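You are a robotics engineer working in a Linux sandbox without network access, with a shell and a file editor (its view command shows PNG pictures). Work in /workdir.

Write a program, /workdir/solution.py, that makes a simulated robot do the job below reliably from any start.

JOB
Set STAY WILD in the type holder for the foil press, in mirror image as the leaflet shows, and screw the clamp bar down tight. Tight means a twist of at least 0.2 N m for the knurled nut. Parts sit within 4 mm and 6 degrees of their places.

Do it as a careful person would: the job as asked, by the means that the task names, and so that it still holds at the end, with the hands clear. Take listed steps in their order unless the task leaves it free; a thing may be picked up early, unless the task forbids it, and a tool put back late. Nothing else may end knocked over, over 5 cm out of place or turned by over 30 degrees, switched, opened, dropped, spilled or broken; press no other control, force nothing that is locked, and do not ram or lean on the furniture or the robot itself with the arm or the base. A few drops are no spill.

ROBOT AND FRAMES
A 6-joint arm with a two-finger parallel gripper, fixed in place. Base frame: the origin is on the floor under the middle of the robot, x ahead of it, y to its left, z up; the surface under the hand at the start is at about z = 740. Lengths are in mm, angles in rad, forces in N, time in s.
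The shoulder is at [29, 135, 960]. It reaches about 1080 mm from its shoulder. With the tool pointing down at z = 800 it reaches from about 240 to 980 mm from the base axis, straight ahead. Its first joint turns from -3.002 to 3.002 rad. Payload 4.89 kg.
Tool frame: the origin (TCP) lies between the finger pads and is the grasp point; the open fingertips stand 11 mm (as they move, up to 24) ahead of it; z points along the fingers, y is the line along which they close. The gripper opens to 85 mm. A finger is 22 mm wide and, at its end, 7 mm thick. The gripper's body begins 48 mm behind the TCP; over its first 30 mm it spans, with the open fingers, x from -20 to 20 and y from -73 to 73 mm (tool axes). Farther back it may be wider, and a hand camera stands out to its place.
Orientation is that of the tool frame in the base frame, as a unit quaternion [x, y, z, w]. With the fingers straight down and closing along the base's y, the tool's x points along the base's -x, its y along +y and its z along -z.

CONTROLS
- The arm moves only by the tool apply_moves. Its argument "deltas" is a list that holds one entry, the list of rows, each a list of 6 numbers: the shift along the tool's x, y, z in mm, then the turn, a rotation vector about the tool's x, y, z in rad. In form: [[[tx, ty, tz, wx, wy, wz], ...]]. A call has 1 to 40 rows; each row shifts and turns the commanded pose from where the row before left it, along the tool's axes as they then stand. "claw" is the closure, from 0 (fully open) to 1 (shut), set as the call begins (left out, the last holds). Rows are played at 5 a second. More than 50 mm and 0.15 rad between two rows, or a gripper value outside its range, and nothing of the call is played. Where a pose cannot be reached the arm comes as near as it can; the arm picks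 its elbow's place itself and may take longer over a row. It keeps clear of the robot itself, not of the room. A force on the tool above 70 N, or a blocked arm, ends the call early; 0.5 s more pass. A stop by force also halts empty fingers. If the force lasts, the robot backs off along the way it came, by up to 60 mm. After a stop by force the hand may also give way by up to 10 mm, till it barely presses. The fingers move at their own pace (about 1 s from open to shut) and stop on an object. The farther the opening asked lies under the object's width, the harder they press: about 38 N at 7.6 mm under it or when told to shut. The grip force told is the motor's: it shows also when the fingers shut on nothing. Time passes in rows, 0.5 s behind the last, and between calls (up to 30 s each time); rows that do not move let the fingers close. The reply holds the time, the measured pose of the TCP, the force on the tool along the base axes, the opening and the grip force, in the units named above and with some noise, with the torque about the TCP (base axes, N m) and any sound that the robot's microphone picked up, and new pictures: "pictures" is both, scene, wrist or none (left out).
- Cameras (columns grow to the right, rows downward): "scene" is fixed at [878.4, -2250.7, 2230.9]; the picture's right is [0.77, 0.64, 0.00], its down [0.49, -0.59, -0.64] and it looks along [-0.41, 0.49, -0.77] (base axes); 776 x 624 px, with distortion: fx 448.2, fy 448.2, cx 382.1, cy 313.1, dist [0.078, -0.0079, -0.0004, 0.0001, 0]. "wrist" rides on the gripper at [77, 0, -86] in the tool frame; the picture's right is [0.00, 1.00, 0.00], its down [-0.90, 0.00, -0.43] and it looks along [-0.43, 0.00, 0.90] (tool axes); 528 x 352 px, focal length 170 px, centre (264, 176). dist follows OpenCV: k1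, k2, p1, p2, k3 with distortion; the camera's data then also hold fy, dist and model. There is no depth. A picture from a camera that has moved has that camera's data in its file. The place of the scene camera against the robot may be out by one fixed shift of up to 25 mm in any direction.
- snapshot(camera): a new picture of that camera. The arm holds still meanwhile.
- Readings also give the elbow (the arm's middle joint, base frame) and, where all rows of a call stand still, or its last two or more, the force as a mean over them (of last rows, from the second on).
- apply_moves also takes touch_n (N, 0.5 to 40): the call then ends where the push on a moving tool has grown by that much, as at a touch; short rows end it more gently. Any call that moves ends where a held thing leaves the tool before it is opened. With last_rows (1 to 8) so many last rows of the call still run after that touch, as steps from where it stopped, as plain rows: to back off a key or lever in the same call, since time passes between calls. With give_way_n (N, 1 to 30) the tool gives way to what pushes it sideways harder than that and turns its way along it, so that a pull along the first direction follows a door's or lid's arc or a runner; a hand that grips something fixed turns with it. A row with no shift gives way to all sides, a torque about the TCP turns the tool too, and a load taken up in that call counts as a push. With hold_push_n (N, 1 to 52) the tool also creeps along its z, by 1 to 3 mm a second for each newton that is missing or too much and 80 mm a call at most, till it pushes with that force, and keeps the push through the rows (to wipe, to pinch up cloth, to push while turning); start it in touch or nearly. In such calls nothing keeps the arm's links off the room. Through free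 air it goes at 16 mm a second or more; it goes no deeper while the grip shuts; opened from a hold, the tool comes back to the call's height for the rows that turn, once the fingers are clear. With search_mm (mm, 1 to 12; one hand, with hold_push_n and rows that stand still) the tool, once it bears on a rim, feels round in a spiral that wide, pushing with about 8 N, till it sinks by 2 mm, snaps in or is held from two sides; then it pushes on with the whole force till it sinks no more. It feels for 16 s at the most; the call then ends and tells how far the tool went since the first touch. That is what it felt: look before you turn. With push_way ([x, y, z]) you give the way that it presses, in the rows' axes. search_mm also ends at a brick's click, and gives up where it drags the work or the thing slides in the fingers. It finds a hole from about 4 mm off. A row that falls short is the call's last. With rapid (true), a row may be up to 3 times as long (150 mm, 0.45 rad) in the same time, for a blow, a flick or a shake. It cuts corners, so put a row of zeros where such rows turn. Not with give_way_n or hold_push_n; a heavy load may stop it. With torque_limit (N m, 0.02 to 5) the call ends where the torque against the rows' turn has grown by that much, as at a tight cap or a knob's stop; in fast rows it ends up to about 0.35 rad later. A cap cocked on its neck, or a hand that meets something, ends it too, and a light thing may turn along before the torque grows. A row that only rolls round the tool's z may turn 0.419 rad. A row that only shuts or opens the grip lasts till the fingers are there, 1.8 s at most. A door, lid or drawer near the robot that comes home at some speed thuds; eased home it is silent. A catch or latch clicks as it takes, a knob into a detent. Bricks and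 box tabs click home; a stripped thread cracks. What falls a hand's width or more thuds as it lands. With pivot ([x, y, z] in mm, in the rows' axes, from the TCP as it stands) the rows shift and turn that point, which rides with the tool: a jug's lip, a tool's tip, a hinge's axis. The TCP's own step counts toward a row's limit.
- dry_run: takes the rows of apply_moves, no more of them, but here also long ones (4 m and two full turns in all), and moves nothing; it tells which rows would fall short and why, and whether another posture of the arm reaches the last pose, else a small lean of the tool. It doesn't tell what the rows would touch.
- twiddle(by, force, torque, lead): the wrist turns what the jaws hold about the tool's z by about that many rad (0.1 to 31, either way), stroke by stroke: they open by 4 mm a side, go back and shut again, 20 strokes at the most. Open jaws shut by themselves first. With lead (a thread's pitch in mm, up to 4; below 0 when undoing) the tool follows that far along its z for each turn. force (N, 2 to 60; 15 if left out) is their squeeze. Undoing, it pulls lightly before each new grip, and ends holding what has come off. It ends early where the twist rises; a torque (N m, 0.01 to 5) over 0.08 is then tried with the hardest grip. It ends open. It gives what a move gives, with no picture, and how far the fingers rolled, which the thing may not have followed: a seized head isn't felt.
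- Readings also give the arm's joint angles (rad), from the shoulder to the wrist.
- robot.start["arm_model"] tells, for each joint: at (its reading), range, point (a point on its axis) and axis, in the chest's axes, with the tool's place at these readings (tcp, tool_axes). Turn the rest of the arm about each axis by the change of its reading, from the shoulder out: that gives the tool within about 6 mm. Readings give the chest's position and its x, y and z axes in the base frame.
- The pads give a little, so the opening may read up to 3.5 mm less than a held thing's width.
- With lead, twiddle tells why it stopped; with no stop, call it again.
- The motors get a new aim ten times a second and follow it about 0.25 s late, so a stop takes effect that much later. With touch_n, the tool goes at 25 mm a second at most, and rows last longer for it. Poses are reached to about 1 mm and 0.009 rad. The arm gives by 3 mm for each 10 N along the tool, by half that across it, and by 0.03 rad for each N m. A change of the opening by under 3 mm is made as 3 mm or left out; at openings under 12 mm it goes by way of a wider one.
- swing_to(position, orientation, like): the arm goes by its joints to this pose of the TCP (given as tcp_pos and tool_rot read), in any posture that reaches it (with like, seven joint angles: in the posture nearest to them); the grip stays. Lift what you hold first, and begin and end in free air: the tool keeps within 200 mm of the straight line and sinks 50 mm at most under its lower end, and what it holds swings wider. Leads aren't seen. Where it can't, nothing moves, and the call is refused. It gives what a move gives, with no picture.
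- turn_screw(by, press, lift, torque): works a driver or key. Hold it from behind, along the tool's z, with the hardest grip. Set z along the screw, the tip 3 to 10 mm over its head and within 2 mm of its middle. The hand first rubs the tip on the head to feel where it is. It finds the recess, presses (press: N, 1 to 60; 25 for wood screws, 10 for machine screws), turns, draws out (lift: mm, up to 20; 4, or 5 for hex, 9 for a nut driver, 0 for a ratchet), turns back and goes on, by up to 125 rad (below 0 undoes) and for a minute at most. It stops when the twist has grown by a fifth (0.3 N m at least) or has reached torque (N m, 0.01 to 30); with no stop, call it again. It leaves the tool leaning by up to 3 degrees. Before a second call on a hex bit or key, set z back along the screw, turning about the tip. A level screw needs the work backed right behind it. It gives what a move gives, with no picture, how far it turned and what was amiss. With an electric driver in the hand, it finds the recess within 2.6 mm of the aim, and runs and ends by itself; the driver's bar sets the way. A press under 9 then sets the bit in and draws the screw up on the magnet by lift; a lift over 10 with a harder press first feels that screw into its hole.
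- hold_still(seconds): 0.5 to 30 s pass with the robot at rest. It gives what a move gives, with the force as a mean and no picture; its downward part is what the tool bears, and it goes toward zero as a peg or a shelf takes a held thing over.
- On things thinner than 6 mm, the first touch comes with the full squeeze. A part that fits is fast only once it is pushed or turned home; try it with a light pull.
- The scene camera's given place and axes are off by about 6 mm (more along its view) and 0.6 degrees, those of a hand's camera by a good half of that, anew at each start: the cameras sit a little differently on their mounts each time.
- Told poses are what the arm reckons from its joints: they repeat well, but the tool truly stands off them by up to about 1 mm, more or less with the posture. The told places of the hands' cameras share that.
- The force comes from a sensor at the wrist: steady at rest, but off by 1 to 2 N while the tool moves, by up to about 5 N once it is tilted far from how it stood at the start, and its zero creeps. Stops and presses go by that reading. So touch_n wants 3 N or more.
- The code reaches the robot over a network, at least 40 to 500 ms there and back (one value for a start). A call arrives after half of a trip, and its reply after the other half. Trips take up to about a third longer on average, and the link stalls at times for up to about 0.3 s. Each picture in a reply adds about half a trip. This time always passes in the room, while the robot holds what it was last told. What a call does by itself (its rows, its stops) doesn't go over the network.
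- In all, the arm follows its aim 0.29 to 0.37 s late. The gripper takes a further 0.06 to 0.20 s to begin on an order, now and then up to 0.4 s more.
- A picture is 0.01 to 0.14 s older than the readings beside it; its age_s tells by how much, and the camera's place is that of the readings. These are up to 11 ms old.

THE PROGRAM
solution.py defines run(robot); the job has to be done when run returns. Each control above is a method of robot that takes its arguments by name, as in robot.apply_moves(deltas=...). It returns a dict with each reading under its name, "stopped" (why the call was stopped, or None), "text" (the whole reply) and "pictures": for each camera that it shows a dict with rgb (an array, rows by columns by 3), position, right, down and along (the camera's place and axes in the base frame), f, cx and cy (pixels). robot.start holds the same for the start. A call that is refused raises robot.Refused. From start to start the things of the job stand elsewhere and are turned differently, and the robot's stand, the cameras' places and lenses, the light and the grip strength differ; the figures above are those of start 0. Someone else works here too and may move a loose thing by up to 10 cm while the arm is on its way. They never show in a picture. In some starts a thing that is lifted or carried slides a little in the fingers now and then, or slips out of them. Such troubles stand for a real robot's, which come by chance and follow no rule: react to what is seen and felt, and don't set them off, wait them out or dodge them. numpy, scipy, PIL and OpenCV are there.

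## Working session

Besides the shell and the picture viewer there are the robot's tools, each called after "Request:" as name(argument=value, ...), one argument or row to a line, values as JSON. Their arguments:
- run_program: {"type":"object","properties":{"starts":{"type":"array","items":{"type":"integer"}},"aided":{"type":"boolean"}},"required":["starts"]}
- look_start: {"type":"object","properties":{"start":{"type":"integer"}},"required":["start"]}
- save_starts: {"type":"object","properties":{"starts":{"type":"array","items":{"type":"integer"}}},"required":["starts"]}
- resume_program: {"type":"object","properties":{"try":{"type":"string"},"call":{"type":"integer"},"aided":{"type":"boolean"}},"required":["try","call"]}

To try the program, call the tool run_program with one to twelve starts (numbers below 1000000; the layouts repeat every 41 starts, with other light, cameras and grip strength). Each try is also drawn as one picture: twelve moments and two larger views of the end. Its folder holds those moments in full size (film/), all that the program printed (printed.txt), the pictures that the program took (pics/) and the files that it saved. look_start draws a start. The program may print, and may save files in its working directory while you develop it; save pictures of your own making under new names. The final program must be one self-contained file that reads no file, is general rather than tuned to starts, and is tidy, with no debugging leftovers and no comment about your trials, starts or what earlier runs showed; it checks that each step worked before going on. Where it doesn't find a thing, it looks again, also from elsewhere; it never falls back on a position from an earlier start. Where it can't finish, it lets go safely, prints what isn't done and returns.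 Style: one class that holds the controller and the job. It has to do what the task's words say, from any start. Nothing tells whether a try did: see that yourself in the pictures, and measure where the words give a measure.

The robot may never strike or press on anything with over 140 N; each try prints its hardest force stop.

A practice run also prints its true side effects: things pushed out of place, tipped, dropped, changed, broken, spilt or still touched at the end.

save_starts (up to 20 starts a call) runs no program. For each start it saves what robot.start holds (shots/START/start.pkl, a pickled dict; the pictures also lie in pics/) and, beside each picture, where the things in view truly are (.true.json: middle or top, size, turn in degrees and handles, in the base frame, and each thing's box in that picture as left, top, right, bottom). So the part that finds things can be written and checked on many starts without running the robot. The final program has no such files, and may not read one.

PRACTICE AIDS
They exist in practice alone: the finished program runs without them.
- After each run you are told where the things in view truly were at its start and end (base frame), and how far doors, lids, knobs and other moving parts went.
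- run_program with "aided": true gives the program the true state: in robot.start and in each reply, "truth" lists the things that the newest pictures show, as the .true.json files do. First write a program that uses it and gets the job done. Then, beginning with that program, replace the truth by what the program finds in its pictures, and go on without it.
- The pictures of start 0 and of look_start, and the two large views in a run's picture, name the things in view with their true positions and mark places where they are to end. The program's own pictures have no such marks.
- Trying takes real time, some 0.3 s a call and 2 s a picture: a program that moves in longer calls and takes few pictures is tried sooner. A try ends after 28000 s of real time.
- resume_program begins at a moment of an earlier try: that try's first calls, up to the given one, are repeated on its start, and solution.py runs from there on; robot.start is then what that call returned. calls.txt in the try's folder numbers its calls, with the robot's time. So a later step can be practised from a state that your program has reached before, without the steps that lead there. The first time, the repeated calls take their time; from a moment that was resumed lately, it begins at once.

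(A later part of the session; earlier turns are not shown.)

Request:
run_program(
  starts=[123,125,127,129,131,134,136,138,141,144,147,150],
)

```text
start 123: the program ran to its end; ended at 1009 s after 244 calls; force stops 0; side effects: none; picture: runs/023_start123/film.png
truly, at the start (base frame, mm): type holder middle [421.0, 521.0, 761.0], turned 76.0 degrees; letter s type block middle [225.0, 837.0, 760.0], turned 114.0 degrees; letter t type block middle [646.0, 229.0, 760.0], turned 140.0 degrees; letter a type block middle [554.0, 309.0, 760.0], turned -40.0 degrees; letter y type block middle [192.0, 721.0, 760.0], turned -131.0 degrees; star type block middle [64.0, 716.0, 752.0], turned 81.0 degrees; letter w type block middle [182.0, 646.0, 760.0], turned 90.0 degrees; letter i type block middle [611.0, 268.0, 760.0], turned -33.0 degrees; letter l type block middle [324.0, 833.0, 752.0], turned 118.0 degrees; letter d type block middle [321.0, 646.0, 760.0], turned -134.0 degrees; clamp bar middle [703.0, 362.0, 760.0], turned -36.0 degrees; knurled nut middle [593.0, 360.0, 758.0], turned -179.0 degrees; knurled nut middle [750.0, 247.0, 758.0], turned -36.0 degrees; clamp bar board middle [661.0, 303.0, 748.0], turned -36.0 degrees
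truly, at the end (base frame, mm): type holder middle [420.0, 521.0, 761.0], turned 76.0 degrees; letter s type block middle [446.0, 604.0, 765.0], turned 76.0 degrees; letter t type block middle [441.0, 585.0, 765.0], turned 76.0 degrees; letter a type block middle [436.0, 564.0, 765.0], turned 76.0 degrees; letter y type block middle [430.0, 543.0, 765.0], turned 76.0 degrees; star type block middle [425.0, 520.0, 765.0], turned 76.0 degrees; letter w type block middle [418.0, 493.0, 765.0], turned 76.0 degrees; letter i type block middle [412.0, 472.0, 765.0], turned 76.0 degrees; letter l type block middle [409.0, 458.0, 765.0], turned 76.0 degrees; letter d type block middle [403.0, 439.0, 765.0], turned 75.0 degrees; clamp bar middle [401.0, 525.0, 766.0], turned 76.0 degrees; knurled nut middle [429.0, 635.0, 780.0], turned -123.0 degrees; knurled nut middle [373.0, 416.0, 780.0], turned -70.0 degrees; foil type leaflet middle [620.0, 704.0, 873.0], turned -51.0 degrees; type board middle [235.0, 730.0, 744.0], turned -45.0 degrees; clamp bar board middle [661.0, 303.0, 748.0], turned -36.0 degrees
The line is set and the clamp bar is screwed down.

start 125: the program ran to its end; ended at 1038 s after 262 calls; force stops 0; side effects: none; picture: runs/023_start125/film.png
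truly, at the start (base frame, mm): type holder middle [626.0, 504.0, 761.0], turned 15.0 degrees; letter s type block middle [587.0, 697.0, 760.0], turned -115.0 degrees; letter t type block middle [874.0, 233.0, 760.0], turned -141.0 degrees; letter a type block middle [812.0, 320.0, 760.0], turned 174.0 degrees; letter y type block middle [489.0, 750.0, 760.0], turned 7.0 degrees; star type block middle [364.0, 660.0, 758.0], turned -62.0 degrees; letter w type block middle [412.0, 770.0, 760.0], turned 63.0 degrees; letter i type block middle [851.0, 268.0, 760.0], turned -71.0 degrees; letter l type block middle [539.0, 794.0, 757.0], turned 178.0 degrees; letter d type block middle [523.0, 622.0, 760.0], turned -147.0 degrees; clamp bar middle [937.0, 361.0, 760.0], turned -51.0 degrees; knurled nut middle [851.0, 362.0, 758.0], turned -51.0 degrees; knurled nut middle [929.0, 241.0, 758.0], turned -170.0 degrees
truly, at the end (base frame, mm): type holder middle [626.0, 504.0, 761.0], turned 15.0 degrees; letter s type block middle [711.0, 522.0, 765.0], turned 15.0 degrees; letter t type block middle [692.0, 517.0, 765.0], turned 15.0 degrees; letter a type block middle [671.0, 511.0, 765.0], turned 15.0 degrees; letter y type block middle [650.0, 505.0, 765.0], turned 15.0 degrees; star type block middle [627.0, 499.0, 765.0], turned 15.0 degrees; letter w type block middle [601.0, 492.0, 765.0], turned 15.0 degrees; letter i type block middle [580.0, 487.0, 765.0], turned 15.0 degrees; letter l type block middle [565.0, 483.0, 765.0], turned 15.0 degrees; letter d type block middle [546.0, 478.0, 765.0], turned 15.0 degrees; clamp bar middle [621.0, 523.0, 766.0], turned 15.0 degrees; knurled nut middle [512.0, 493.0, 780.0], turned -20.0 degrees; knurled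 nut middle [730.0, 553.0, 780.0], turned -133.0 degrees; foil type leaflet middle [815.0, 727.0, 873.0], turned -49.0 degrees; type board middle [447.0, 730.0, 744.0], turned -45.0 degrees; clamp bar board middle [881.0, 316.0, 748.0], turned -51.0 degrees
first nut: the part is not where it was
The line is set and the clamp bar is screwed down.

start 127: the program ran to its end; ended at 1248 s after 279 calls; force stops 0; side effects: none; picture: runs/023_start127/film.png
truly, at the start (base frame, mm): type holder middle [459.0, 533.0, 761.0], turned 123.0 degrees; letter s type block middle [415.0, 795.0, 749.0], turned -30.0 degrees; letter t type block middle [743.0, 238.0, 760.0], turned -141.0 degrees; letter a type block middle [625.0, 355.0, 760.0], turned 119.0 degrees; letter y type block middle [117.0, 806.0, 758.0], turned 0.0 degrees; star type block middle [223.0, 850.0, 760.0], turned 85.0 degrees; letter w type block middle [330.0, 721.0, 760.0], turned -158.0 degrees; letter i type block middle [668.0, 285.0, 760.0], turned 132.0 degrees; letter l type block middle [394.0, 705.0, 760.0], turned 153.0 degrees; letter d type block middle [253.0, 666.0, 760.0], turned -170.0 degrees; clamp bar middle [745.0, 392.0, 760.0], turned -45.0 degrees; knurled nut middle [660.0, 384.0, 758.0], turned -45.0 degrees; knurled nut middle [768.0, 313.0, 758.0], turned 152.0 degrees; type board middle [270.0, 765.0, 744.0], turned -45.0 degrees
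truly, at the end (base frame, mm): type holder middle [459.0, 533.0, 761.0], turned 123.0 degrees; letter s type block middle [414.0, 608.0, 765.0], turned 123.0 degrees; letter t type block middle [426.0, 592.0, 765.0], turned 123.0 degrees; letter a type block middle [437.0, 574.0, 765.0], turned 123.0 degrees; letter y type block middle [449.0, 555.0, 765.0], turned 123.0 degrees; star type block middle [462.0, 535.0, 765.0], turned 123.0 degrees; letter w type block middle [477.0, 512.0, 765.0], turned 123.0 degrees; letter i type block middle [488.0, 494.0, 765.0], turned 123.0 degrees; letter l type block middle [497.0, 481.0, 765.0], turned 123.0 degrees; letter d type block middle [508.0, 464.0, 765.0], turned 123.0 degrees; clamp bar middle [441.0, 522.0, 766.0], turned 123.0 degrees; knurled nut middle [503.0, 427.0, 780.0], turned 180.0 degrees; knurled nut middle [380.0, 617.0, 780.0], turned -154.0 degrees; foil type leaflet middle [676.0, 711.0, 873.0], turned -40.0 degrees; type board middle [270.0, 765.0, 744.0], turned -45.0 degrees; clamp bar board middle [694.0, 341.0, 748.0], turned -45.0 degrees
The line is set and the clamp bar is screwed down.

start 129: the program ran to its end; ended at 1165 s after 293 calls; force stops 0; side effects: none; picture: runs/023_start129/film.png
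truly, at the start (base frame, mm): type holder middle [565.0, 608.0, 761.0], turned 69.0 degrees; letter t type block middle [729.0, 344.0, 760.0], turned -23.0 degrees; letter a type block middle [803.0, 298.0, 760.0], turned 60.0 degrees; letter y type block middle [354.0, 639.0, 751.0], turned -86.0 degrees; letter w type block middle [214.0, 799.0, 756.0], turned -120.0 degrees; letter d type block middle [253.0, 870.0, 758.0], turned -99.0 degrees; clamp bar middle [851.0, 427.0, 760.0], turned -45.0 degrees; knurled nut middle [858.0, 281.0, 758.0], turned -145.0 degrees
truly, at the end (base frame, mm): type holder middle [565.0, 608.0, 761.0], turned 69.0 degrees; letter s type block middle [600.0, 687.0, 765.0], turned 69.0 degrees; letter t type block middle [593.0, 669.0, 765.0], turned 69.0 degrees; letter a type block middle [586.0, 649.0, 765.0], turned 69.0 degrees; letter y type block middle [578.0, 628.0, 765.0], turned 69.0 degrees; star type block middle [569.0, 606.0, 765.0], turned 69.0 degrees; letter w type block middle [560.0, 580.0, 765.0], turned 69.0 degrees; letter i type block middle [551.0, 560.0, 765.0], turned 69.0 degrees; letter l type block middle [546.0, 546.0, 765.0], turned 69.0 degrees; letter d type block middle [539.0, 527.0, 765.0], turned 69.0 degrees; clamp bar middle [546.0, 615.0, 766.0], turned 69.0 degrees; knurled nut middle [506.0, 509.0, 780.0], turned -14.0 degrees; knurled nut middle [587.0, 720.0, 780.0], turned -81.0 degrees; type board middle [376.0, 800.0, 744.0], turned -45.0 degrees; foil type leaflet middle [746.0, 795.0, 873.0], turned -41.0 degrees; clamp bar board middle [800.0, 376.0, 748.0], turned -45.0 degrees
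The line is set and the clamp bar is screwed down.

start 131: the program ran to its end; ended at 1065 s after 265 calls; force stops 0; side effects: none; picture: runs/023_start131/film.png
truly, at the start (base frame, mm): type holder middle [580.0, 447.0, 761.0], turned 24.0 degrees; letter s type block middle [522.0, 707.0, 752.0], turned 160.0 degrees; letter t type block middle [724.0, 247.0, 760.0], turned -142.0 degrees; letter a type block middle [672.0, 318.0, 760.0], turned -56.0 degrees; letter y type block middle [261.0, 613.0, 760.0], turned 114.0 degrees; star type block middle [393.0, 658.0, 760.0], turned 16.0 degrees; letter w type block middle [392.0, 571.0, 760.0], turned -49.0 degrees; letter i type block middle [715.0, 354.0, 760.0], turned 128.0 degrees; letter l type block middle [477.0, 659.0, 760.0], turned 68.0 degrees; letter d type block middle [240.0, 757.0, 760.0], turned 125.0 degrees; clamp bar middle [830.0, 328.0, 760.0], turned -52.0 degrees; knurled nut middle [761.0, 178.0, 758.0], turned 158.0 degrees; knurled nut middle [843.0, 204.0, 758.0], turned -52.0 degrees; type board middle [334.0, 683.0, 744.0], turned -44.0 degrees
truly, at the end (base frame, mm): type holder middle [580.0, 447.0, 761.0], turned 24.0 degrees; letter s type block middle [661.0, 479.0, 765.0], turned 24.0 degrees; letter t type block middle [643.0, 471.0, 765.0], turned 24.0 degrees; letter a type block middle [623.0, 463.0, 765.0], turned 24.0 degrees; letter y type block middle [603.0, 453.0, 765.0], turned 24.0 degrees; star type block middle [582.0, 443.0, 765.0], turned 24.0 degrees; letter w type block middle [557.0, 432.0, 765.0], turned 24.0 degrees; letter i type block middle [537.0, 423.0, 765.0], turned 24.0 degrees; letter l type block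 middle [523.0, 417.0, 765.0], turned 24.0 degrees; letter d type block middle [504.0, 409.0, 765.0], turned 24.0 degrees; clamp bar middle [573.0, 466.0, 766.0], turned 24.0 degrees; knurled nut middle [675.0, 512.0, 780.0], turned -163.0 degrees; knurled nut middle [469.0, 420.0, 780.0], turned 1.0 degrees; foil type leaflet middle [801.0, 593.0, 873.0], turned -44.0 degrees; clamp bar board middle [774.0, 283.0, 748.0], turned -52.0 degrees; type board middle [334.0, 683.0, 744.0], turned -44.0 degrees
W: the part slipped out of the fingers
The line is set and the clamp bar is screwed down.

start 134: the program ran to its end; ended at 972 s after 251 calls; force stops 0; side effects: none; picture: runs/023_start134/film.png
truly, at the start (base frame, mm): type holder middle [402.0, 540.0, 761.0], turned -74.0 degrees; letter s type block middle [326.0, 793.0, 757.0], turned -94.0 degrees; letter t type block middle [651.0, 255.0, 760.0], turned -168.0 degrees; letter a type block middle [519.0, 363.0, 760.0], turned -49.0 degrees; letter y type block middle [293.0, 709.0, 760.0], turned 93.0 degrees; star type block middle [86.0, 820.0, 760.0], turned -112.0 degrees; letter w type block middle [67.0, 746.0, 758.0], turned 143.0 degrees; letter i type block middle [573.0, 421.0, 760.0], turned -29.0 degrees; letter d type block middle [208.0, 635.0, 760.0], turned 87.0 degrees; clamp bar middle [675.0, 392.0, 760.0], turned -45.0 degrees; knurled nut middle [589.0, 384.0, 758.0], turned -45.0 degrees; knurled nut middle [586.0, 284.0, 758.0], turned 45.0 degrees; clamp bar board middle [624.0, 341.0, 748.0], turned -45.0 degrees
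truly, at the end (base frame, mm): type holder middle [402.0, 540.0, 761.0], turned -74.0 degrees; letter s type block middle [422.0, 456.0, 765.0], turned -74.0 degrees; letter t type block middle [417.0, 474.0, 765.0], turned -74.0 degrees; letter a type block middle [410.0, 495.0, 765.0], turned -74.0 degrees; letter y type block middle [404.0, 517.0, 765.0], turned -74.0 degrees; star type block middle [398.0, 539.0, 765.0], turned -74.0 degrees; letter w type block middle [391.0, 566.0, 765.0], turned -74.0 degrees; letter i type block middle [385.0, 586.0, 765.0], turned -74.0 degrees; letter l type block middle [381.0, 601.0, 765.0], turned -74.0 degrees; letter d type block middle [375.0, 621.0, 765.0], turned -75.0 degrees; clamp bar middle [421.0, 546.0, 766.0], turned 106.0 degrees; knurled nut middle [391.0, 654.0, 780.0], turned -27.0 degrees; knurled nut middle [452.0, 437.0, 780.0], turned 80.0 degrees; foil type leaflet middle [564.0, 755.0, 873.0], turned -40.0 degrees; type board middle [199.0, 765.0, 744.0], turned -45.0 degrees; clamp bar board middle [624.0, 341.0, 748.0], turned -45.0 degrees
The line is set and the clamp bar is screwed down.

start 136: the program ran to its end; ended at 1004 s after 228 calls; force stops 0; side effects: none; picture: runs/023_start136/film.png
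truly, at the start (base frame, mm): type holder middle [480.0, 543.0, 761.0], turned 44.0 degrees; letter s type block middle [412.0, 747.0, 760.0], turned -35.0 degrees; letter t type block middle [729.0, 230.0, 760.0], turned -132.0 degrees; letter a type block middle [617.0, 329.0, 760.0], turned -46.0 degrees; letter y type block middle [162.0, 720.0, 760.0], turned -153.0 degrees; star type block middle [359.0, 684.0, 760.0], turned 6.0 degrees; letter w type block middle [286.0, 726.0, 760.0], turned -177.0 degrees; letter i type block middle [641.0, 295.0, 760.0], turned -43.0 degrees; letter l type block middle [495.0, 717.0, 752.0], turned 162.0 degrees; letter d type block middle [281.0, 605.0, 760.0], turned -149.0 degrees; clamp bar middle [770.0, 366.0, 760.0], turned -42.0 degrees; knurled nut middle [699.0, 373.0, 758.0], turned 104.0 degrees; knurled nut middle [781.0, 211.0, 758.0], turned 123.0 degrees; clamp bar board middle [722.0, 313.0, 748.0], turned -42.0 degrees
truly, at the end (base frame, mm): type holder middle [480.0, 543.0, 761.0], turned 44.0 degrees; letter s type block middle [545.0, 601.0, 765.0], turned 44.0 degrees; letter t type block middle [532.0, 587.0, 765.0], turned 44.0 degrees; letter a type block middle [516.0, 572.0, 765.0], turned 44.0 degrees; letter y type block middle [500.0, 556.0, 765.0], turned 44.0 degrees; star type block middle [483.0, 540.0, 765.0], turned 44.0 degrees; letter w type block middle [463.0, 521.0, 765.0], turned 44.0 degrees; letter i type block middle [448.0, 506.0, 765.0], turned 44.0 degrees; letter l type block middle [437.0, 496.0, 765.0], turned 44.0 degrees; letter d type block middle [422.0, 481.0, 765.0], turned 44.0 degrees; clamp bar middle [467.0, 558.0, 766.0], turned 44.0 degrees; knurled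 nut middle [547.0, 637.0, 780.0], turned 138.0 degrees; knurled nut middle [386.0, 479.0, 780.0], turned -169.0 degrees; foil type leaflet middle [701.0, 701.0, 873.0], turned -45.0 degrees; type board middle [288.0, 731.0, 744.0], turned -44.0 degrees; clamp bar board middle [722.0, 313.0, 748.0], turned -42.0 degrees
The line is set and the clamp bar is screwed down.

start 138: the program ran to its end; ended at 1309 s after 325 calls; force stops 0; side effects: none; picture: runs/023_start138/film.png
truly, at the start (base frame, mm): type holder middle [516.0, 675.0, 761.0], turned -134.0 degrees; letter s type block middle [433.0, 815.0, 760.0], turned -78.0 degrees; letter t type block middle [831.0, 289.0, 760.0], turned -11.0 degrees; letter a type block middle [698.0, 370.0, 760.0], turned 148.0 degrees; letter y type block middle [315.0, 799.0, 760.0], turned -25.0 degrees; star type block middle [348.0, 714.0, 760.0], turned -174.0 degrees; letter w type block middle [291.0, 917.0, 756.0], turned 149.0 degrees; letter i type block middle [760.0, 339.0, 760.0], turned 14.0 degrees; letter l type block middle [543.0, 798.0, 755.0], turned 78.0 degrees; letter d type block middle [402.0, 668.0, 760.0], turned -6.0 degrees; clamp bar middle [843.0, 431.0, 760.0], turned -39.0 degrees; knurled nut middle [739.0, 413.0, 758.0], turned -9.0 degrees; knurled nut middle [884.0, 313.0, 758.0], turned -39.0 degrees
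truly, at the end (base frame, mm): type holder middle [516.0, 674.0, 761.0], turned -134.0 degrees; letter s type block middle [453.0, 615.0, 765.0], turned -134.0 degrees; letter t type block middle [466.0, 629.0, 765.0], turned -134.0 degrees; letter a type block middle [481.0, 645.0, 765.0], turned -134.0 degrees; letter y type block middle [497.0, 661.0, 765.0], turned -134.0 degrees; star type block middle [514.0, 677.0, 765.0], turned -134.0 degrees; letter w type block middle [533.0, 697.0, 765.0], turned -134.0 degrees; letter i type block middle [548.0, 713.0, 765.0], turned -134.0 degrees; letter l type block middle [558.0, 723.0, 765.0], turned -134.0 degrees; letter d type block middle [573.0, 738.0, 765.0], turned -134.0 degrees; clamp bar middle [531.0, 661.0, 766.0], turned 45.0 degrees; knurled nut middle [610.0, 741.0, 780.0], turned 36.0 degrees; knurled nut middle [451.0, 580.0, 780.0], turned 32.0 degrees; type board middle [376.0, 800.0, 744.0], turned -45.0 degrees; foil type leaflet middle [752.0, 787.0, 873.0], turned -45.0 degrees
I: the part is not where it was
first nut: the part slipped out of the fingers
first nut: the part slipped out of the fingers
The line is set and the clamp bar is screwed down.

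start 141: the program ran to its end; ended at 1109 s after 297 calls; force stops 0; side effects: none; picture: runs/023_start141/film.png
truly, at the start (base frame, mm): type holder middle [609.0, 539.0, 761.0], turned -177.0 degrees; letter s type block middle [578.0, 777.0, 749.0], turned -165.0 degrees; letter t type block middle [859.0, 215.0, 760.0], turned 126.0 degrees; letter a type block middle [716.0, 357.0, 760.0], turned 140.0 degrees; letter y type block middle [363.0, 788.0, 760.0], turned 40.0 degrees; star type block middle [404.0, 591.0, 752.0], turned -100.0 degrees; letter w type block middle [349.0, 704.0, 760.0], turned -117.0 degrees; letter i type block middle [815.0, 266.0, 760.0], turned 31.0 degrees; letter l type block middle [431.0, 958.0, 752.0], turned -78.0 degrees; letter d type block middle [400.0, 678.0, 760.0], turned 106.0 degrees; clamp bar middle [884.0, 388.0, 760.0], turned -46.0 degrees; knurled nut middle [778.0, 408.0, 758.0], turned 44.0 degrees; knurled nut middle [911.0, 267.0, 758.0], turned -46.0 degrees
truly, at the end (base frame, mm): type holder middle [609.0, 539.0, 761.0], turned -177.0 degrees; letter s type block middle [522.0, 538.0, 765.0], turned -177.0 degrees; letter t type block middle [541.0, 540.0, 765.0], turned -177.0 degrees; letter a type block middle [563.0, 540.0, 765.0], turned -177.0 degrees; letter y type block middle [585.0, 542.0, 765.0], turned -177.0 degrees; star type block middle [609.0, 543.0, 765.0], turned -177.0 degrees; letter w type block middle [636.0, 544.0, 765.0], turned -177.0 degrees; letter i type block middle [658.0, 545.0, 765.0], turned -177.0 degrees; letter l type block middle [673.0, 546.0, 765.0], turned -177.0 degrees; letter d type block middle [694.0, 547.0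, 765.0], turned -178.0 degrees; clamp bar middle [610.0, 519.0, 766.0], turned 3.0 degrees; knurled nut middle [497.0, 513.0, 780.0], turned 75.0 degrees; knurled nut middle [723.0, 524.0, 780.0], turned -46.0 degrees; foil type leaflet middle [875.0, 660.0, 873.0], turned -52.0 degrees; type board middle [412.0, 765.0, 744.0], turned -45.0 degrees; clamp bar board middle [833.0, 338.0, 748.0], turned -46.0 degrees
The line is set and the clamp bar is screwed down.

start 144: the program ran to its end; ended at 1110 s after 303 calls; force stops 0; side effects: none; picture: runs/023_start144/film.png
truly, at the start (base frame, mm): type holder middle [487.0, 494.0, 761.0], turned -99.0 degrees; letter s type block middle [316.0, 859.0, 760.0], turned -43.0 degrees; letter t type block middle [731.0, 243.0, 760.0], turned -133.0 degrees; letter a type block middle [641.0, 347.0, 760.0], turned 178.0 degrees; letter y type block middle [198.0, 820.0, 757.0], turned -11.0 degrees; star type block middle [318.0, 767.0, 760.0], turned -177.0 degrees; letter w type block middle [175.0, 750.0, 760.0], turned 93.0 degrees; letter i type block middle [673.0, 298.0, 760.0], turned -40.0 degrees; letter l type block middle [389.0, 746.0, 760.0], turned -27.0 degrees; letter d type block middle [277.0, 641.0, 760.0], turned 70.0 degrees; clamp bar middle [777.0, 378.0, 760.0], turned -43.0 degrees; knurled nut middle [692.0, 368.0, 758.0], turned -43.0 degrees; knurled nut middle [813.0, 244.0, 758.0], turned 20.0 degrees; clamp bar board middle [728.0, 326.0, 748.0], turned -43.0 degrees
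truly, at the end (base frame, mm): type holder middle [487.0, 494.0, 761.0], turned -99.0 degrees; letter s type block middle [469.0, 409.0, 765.0], turned -99.0 degrees; letter t type block middle [472.0, 428.0, 765.0], turned -99.0 degrees; letter a type block middle [476.0, 449.0, 765.0], turned -99.0 degrees; letter y type block middle [479.0, 471.0, 765.0], turned -99.0 degrees; star type block middle [482.0, 495.0, 765.0], turned -99.0 degrees; letter w type block middle [487.0, 522.0, 765.0], turned -99.0 degrees; letter i type block middle [491.0, 543.0, 765.0], turned -99.0 degrees; letter l type block middle [494.0, 558.0, 765.0], turned -99.0 degrees; letter d type block middle [497.0, 578.0, 765.0], turned -100.0 degrees; clamp bar middle [507.0, 491.0, 766.0], turned 81.0 degrees; knurled nut middle [488.0, 379.0, 780.0], turned -30.0 degrees; knurled nut middle [525.0, 602.0, 780.0], turned 42.0 degrees; foil type leaflet middle [594.0, 759.0, 873.0], turned -43.0 degrees; type board middle [305.0, 730.0, 744.0], turned -45.0 degrees; clamp bar board middle [728.0, 326.0, 748.0], turned -43.0 degrees
L: the part slipped out of the fingers
The line is set and the clamp bar is screwed down.

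start 147: the program ran to its end; ended at 1193 s after 267 calls; force stops 0; side effects: none; picture: runs/023_start147/film.png
truly, at the start (base frame, mm): type holder middle [660.0, 508.0, 761.0], turned 121.0 degrees; letter s type block middle [487.0, 824.0, 752.0], turned 157.0 degrees; letter t type block middle [800.0, 345.0, 760.0], turned 68.0 degrees; letter a type block middle [731.0, 270.0, 760.0], turned -71.0 degrees; letter y type block middle [346.0, 699.0, 760.0], turned 134.0 degrees; star type block middle [417.0, 681.0, 760.0], turned -161.0 degrees; letter w type block middle [251.0, 693.0, 757.0], turned -28.0 degrees; letter i type block middle [781.0, 243.0, 760.0], turned -42.0 degrees; letter l type block middle [398.0, 777.0, 760.0], turned -132.0 degrees; letter d type block middle [348.0, 606.0, 758.0], turned 92.0 degrees; clamp bar middle [887.0, 321.0, 760.0], turned -45.0 degrees; knurled nut middle [936.0, 212.0, 758.0], turned -74.0 degrees; knurled nut middle [878.0, 204.0, 758.0], turned 46.0 degrees; type board middle [406.0, 698.0, 744.0], turned -45.0 degrees; small yellow t-shirt middle [169.0, 887.0, 775.0], its own corners (two of the hem, then the upper outer ends) [[119.0, 827.0, 745.0], [163.0, 885.0, 745.0], [276.0, 852.0, 745.0], [77.0, 902.0, 745.0]], the middle of its top edge [246.0, 930.0, 749.0], 21% lying open
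truly, at the end (base frame, mm): type holder middle [660.0, 508.0, 761.0], turned 121.0 degrees; letter s type block middle [619.0, 585.0, 765.0], turned 121.0 degrees; letter t type block middle [629.0, 568.0, 765.0], turned 121.0 degrees; letter a type block middle [640.0, 550.0, 765.0], turned 121.0 degrees; letter y type block middle [652.0, 530.0, 765.0], turned 121.0 degrees; star type block middle [664.0, 510.0, 765.0], turned 121.0 degrees; letter w type block middle [677.0, 487.0, 765.0], turned 121.0 degrees; letter i type block middle [689.0, 468.0, 765.0], turned 121.0 degrees; letter l type block middle [696.0, 455.0, 765.0], turned 121.0 degrees; letter d type block middle [707.0, 438.0, 765.0], turned 120.0 degrees; clamp bar middle [643.0, 499.0, 766.0], turned 121.0 degrees; knurled nut middle [700.0, 401.0, 780.0], turned -53.0 degrees; knurled nut middle [585.0, 595.0, 780.0], turned 104.0 degrees; foil type leaflet middle [761.0, 706.0, 873.0], turned -39.0 degrees; clamp bar board middle [836.0, 270.0, 748.0], turned -45.0 degrees; type board middle [406.0, 698.0, 744.0], turned -45.0 degrees
The line is set and the clamp bar is screwed down.

start 150: the program ran to its end; ended at 1127 s after 289 calls; force stops 0; side effects: none; picture: runs/023_start150/film.png
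truly, at the start (base frame, mm): type holder middle [567.0, 544.0, 761.0], turned 65.0 degrees; letter s type block middle [449.0, 796.0, 749.0], turned 81.0 degrees; letter t type block middle [729.0, 280.0, 760.0], turned 52.0 degrees; letter a type block middle [630.0, 374.0, 760.0], turned 115.0 degrees; letter y type block middle [308.0, 767.0, 760.0], turned -100.0 degrees; star type block middle [211.0, 739.0, 760.0], turned -81.0 degrees; letter w type block middle [260.0, 894.0, 760.0], turned 152.0 degrees; letter i type block middle [680.0, 347.0, 760.0], turned -41.0 degrees; letter l type block middle [370.0, 904.0, 752.0], turned 2.0 degrees; letter d type block middle [335.0, 640.0, 760.0], turned 148.0 degrees; clamp bar middle [784.0, 427.0, 760.0], turned -44.0 degrees; knurled nut middle [675.0, 422.0, 758.0], turned 57.0 degrees; knurled nut middle [814.0, 341.0, 758.0], turned -138.0 degrees; clamp bar board middle [734.0, 375.0, 748.0], turned -44.0 degrees
truly, at the end (base frame, mm): type holder middle [567.0, 544.0, 761.0], turned 65.0 degrees; letter s type block middle [609.0, 621.0, 765.0], turned 65.0 degrees; letter t type block middle [600.0, 603.0, 765.0], turned 65.0 degrees; letter a type block middle [591.0, 584.0, 765.0], turned 65.0 degrees; letter y type block middle [581.0, 563.0, 765.0], turned 65.0 degrees; star type block middle [570.0, 543.0, 765.0], turned 65.0 degrees; letter w type block middle [560.0, 517.0, 765.0], turned 65.0 degrees; letter i type block middle [549.0, 498.0, 765.0], turned 65.0 degrees; letter l type block middle [543.0, 484.0, 765.0], turned 65.0 degrees; letter d type block middle [535.0, 467.0, 765.0], turned 65.0 degrees; clamp bar middle [550.0, 553.0, 766.0], turned 65.0 degrees; knurled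 nut middle [598.0, 655.0, 780.0], turned 80.0 degrees; knurled nut middle [501.0, 451.0, 780.0], turned -108.0 degrees; clamp bar board middle [734.0, 375.0, 748.0], turned -44.0 degrees; foil type leaflet middle [690.0, 781.0, 873.0], turned -43.0 degrees; type board middle [307.0, 775.0, 744.0], turned -51.0 degrees
L: the part is not where it was
The line is set and the clamp bar is screwed down.
```

```bash
cd /workdir; cmp solution.py runs/023_start150/solution.py && echo same; ls runs/023_start150; tail -4 runs/023_start150/calls.txt | cut -c1-250
```

```text
same
calls.txt
film
film.png
pics
printed.txt
solution.py
286 1120.2 s apply_moves
287 1121.5 s apply_moves
288 1124.1 s apply_moves
289 1126.5 s apply_moves
```

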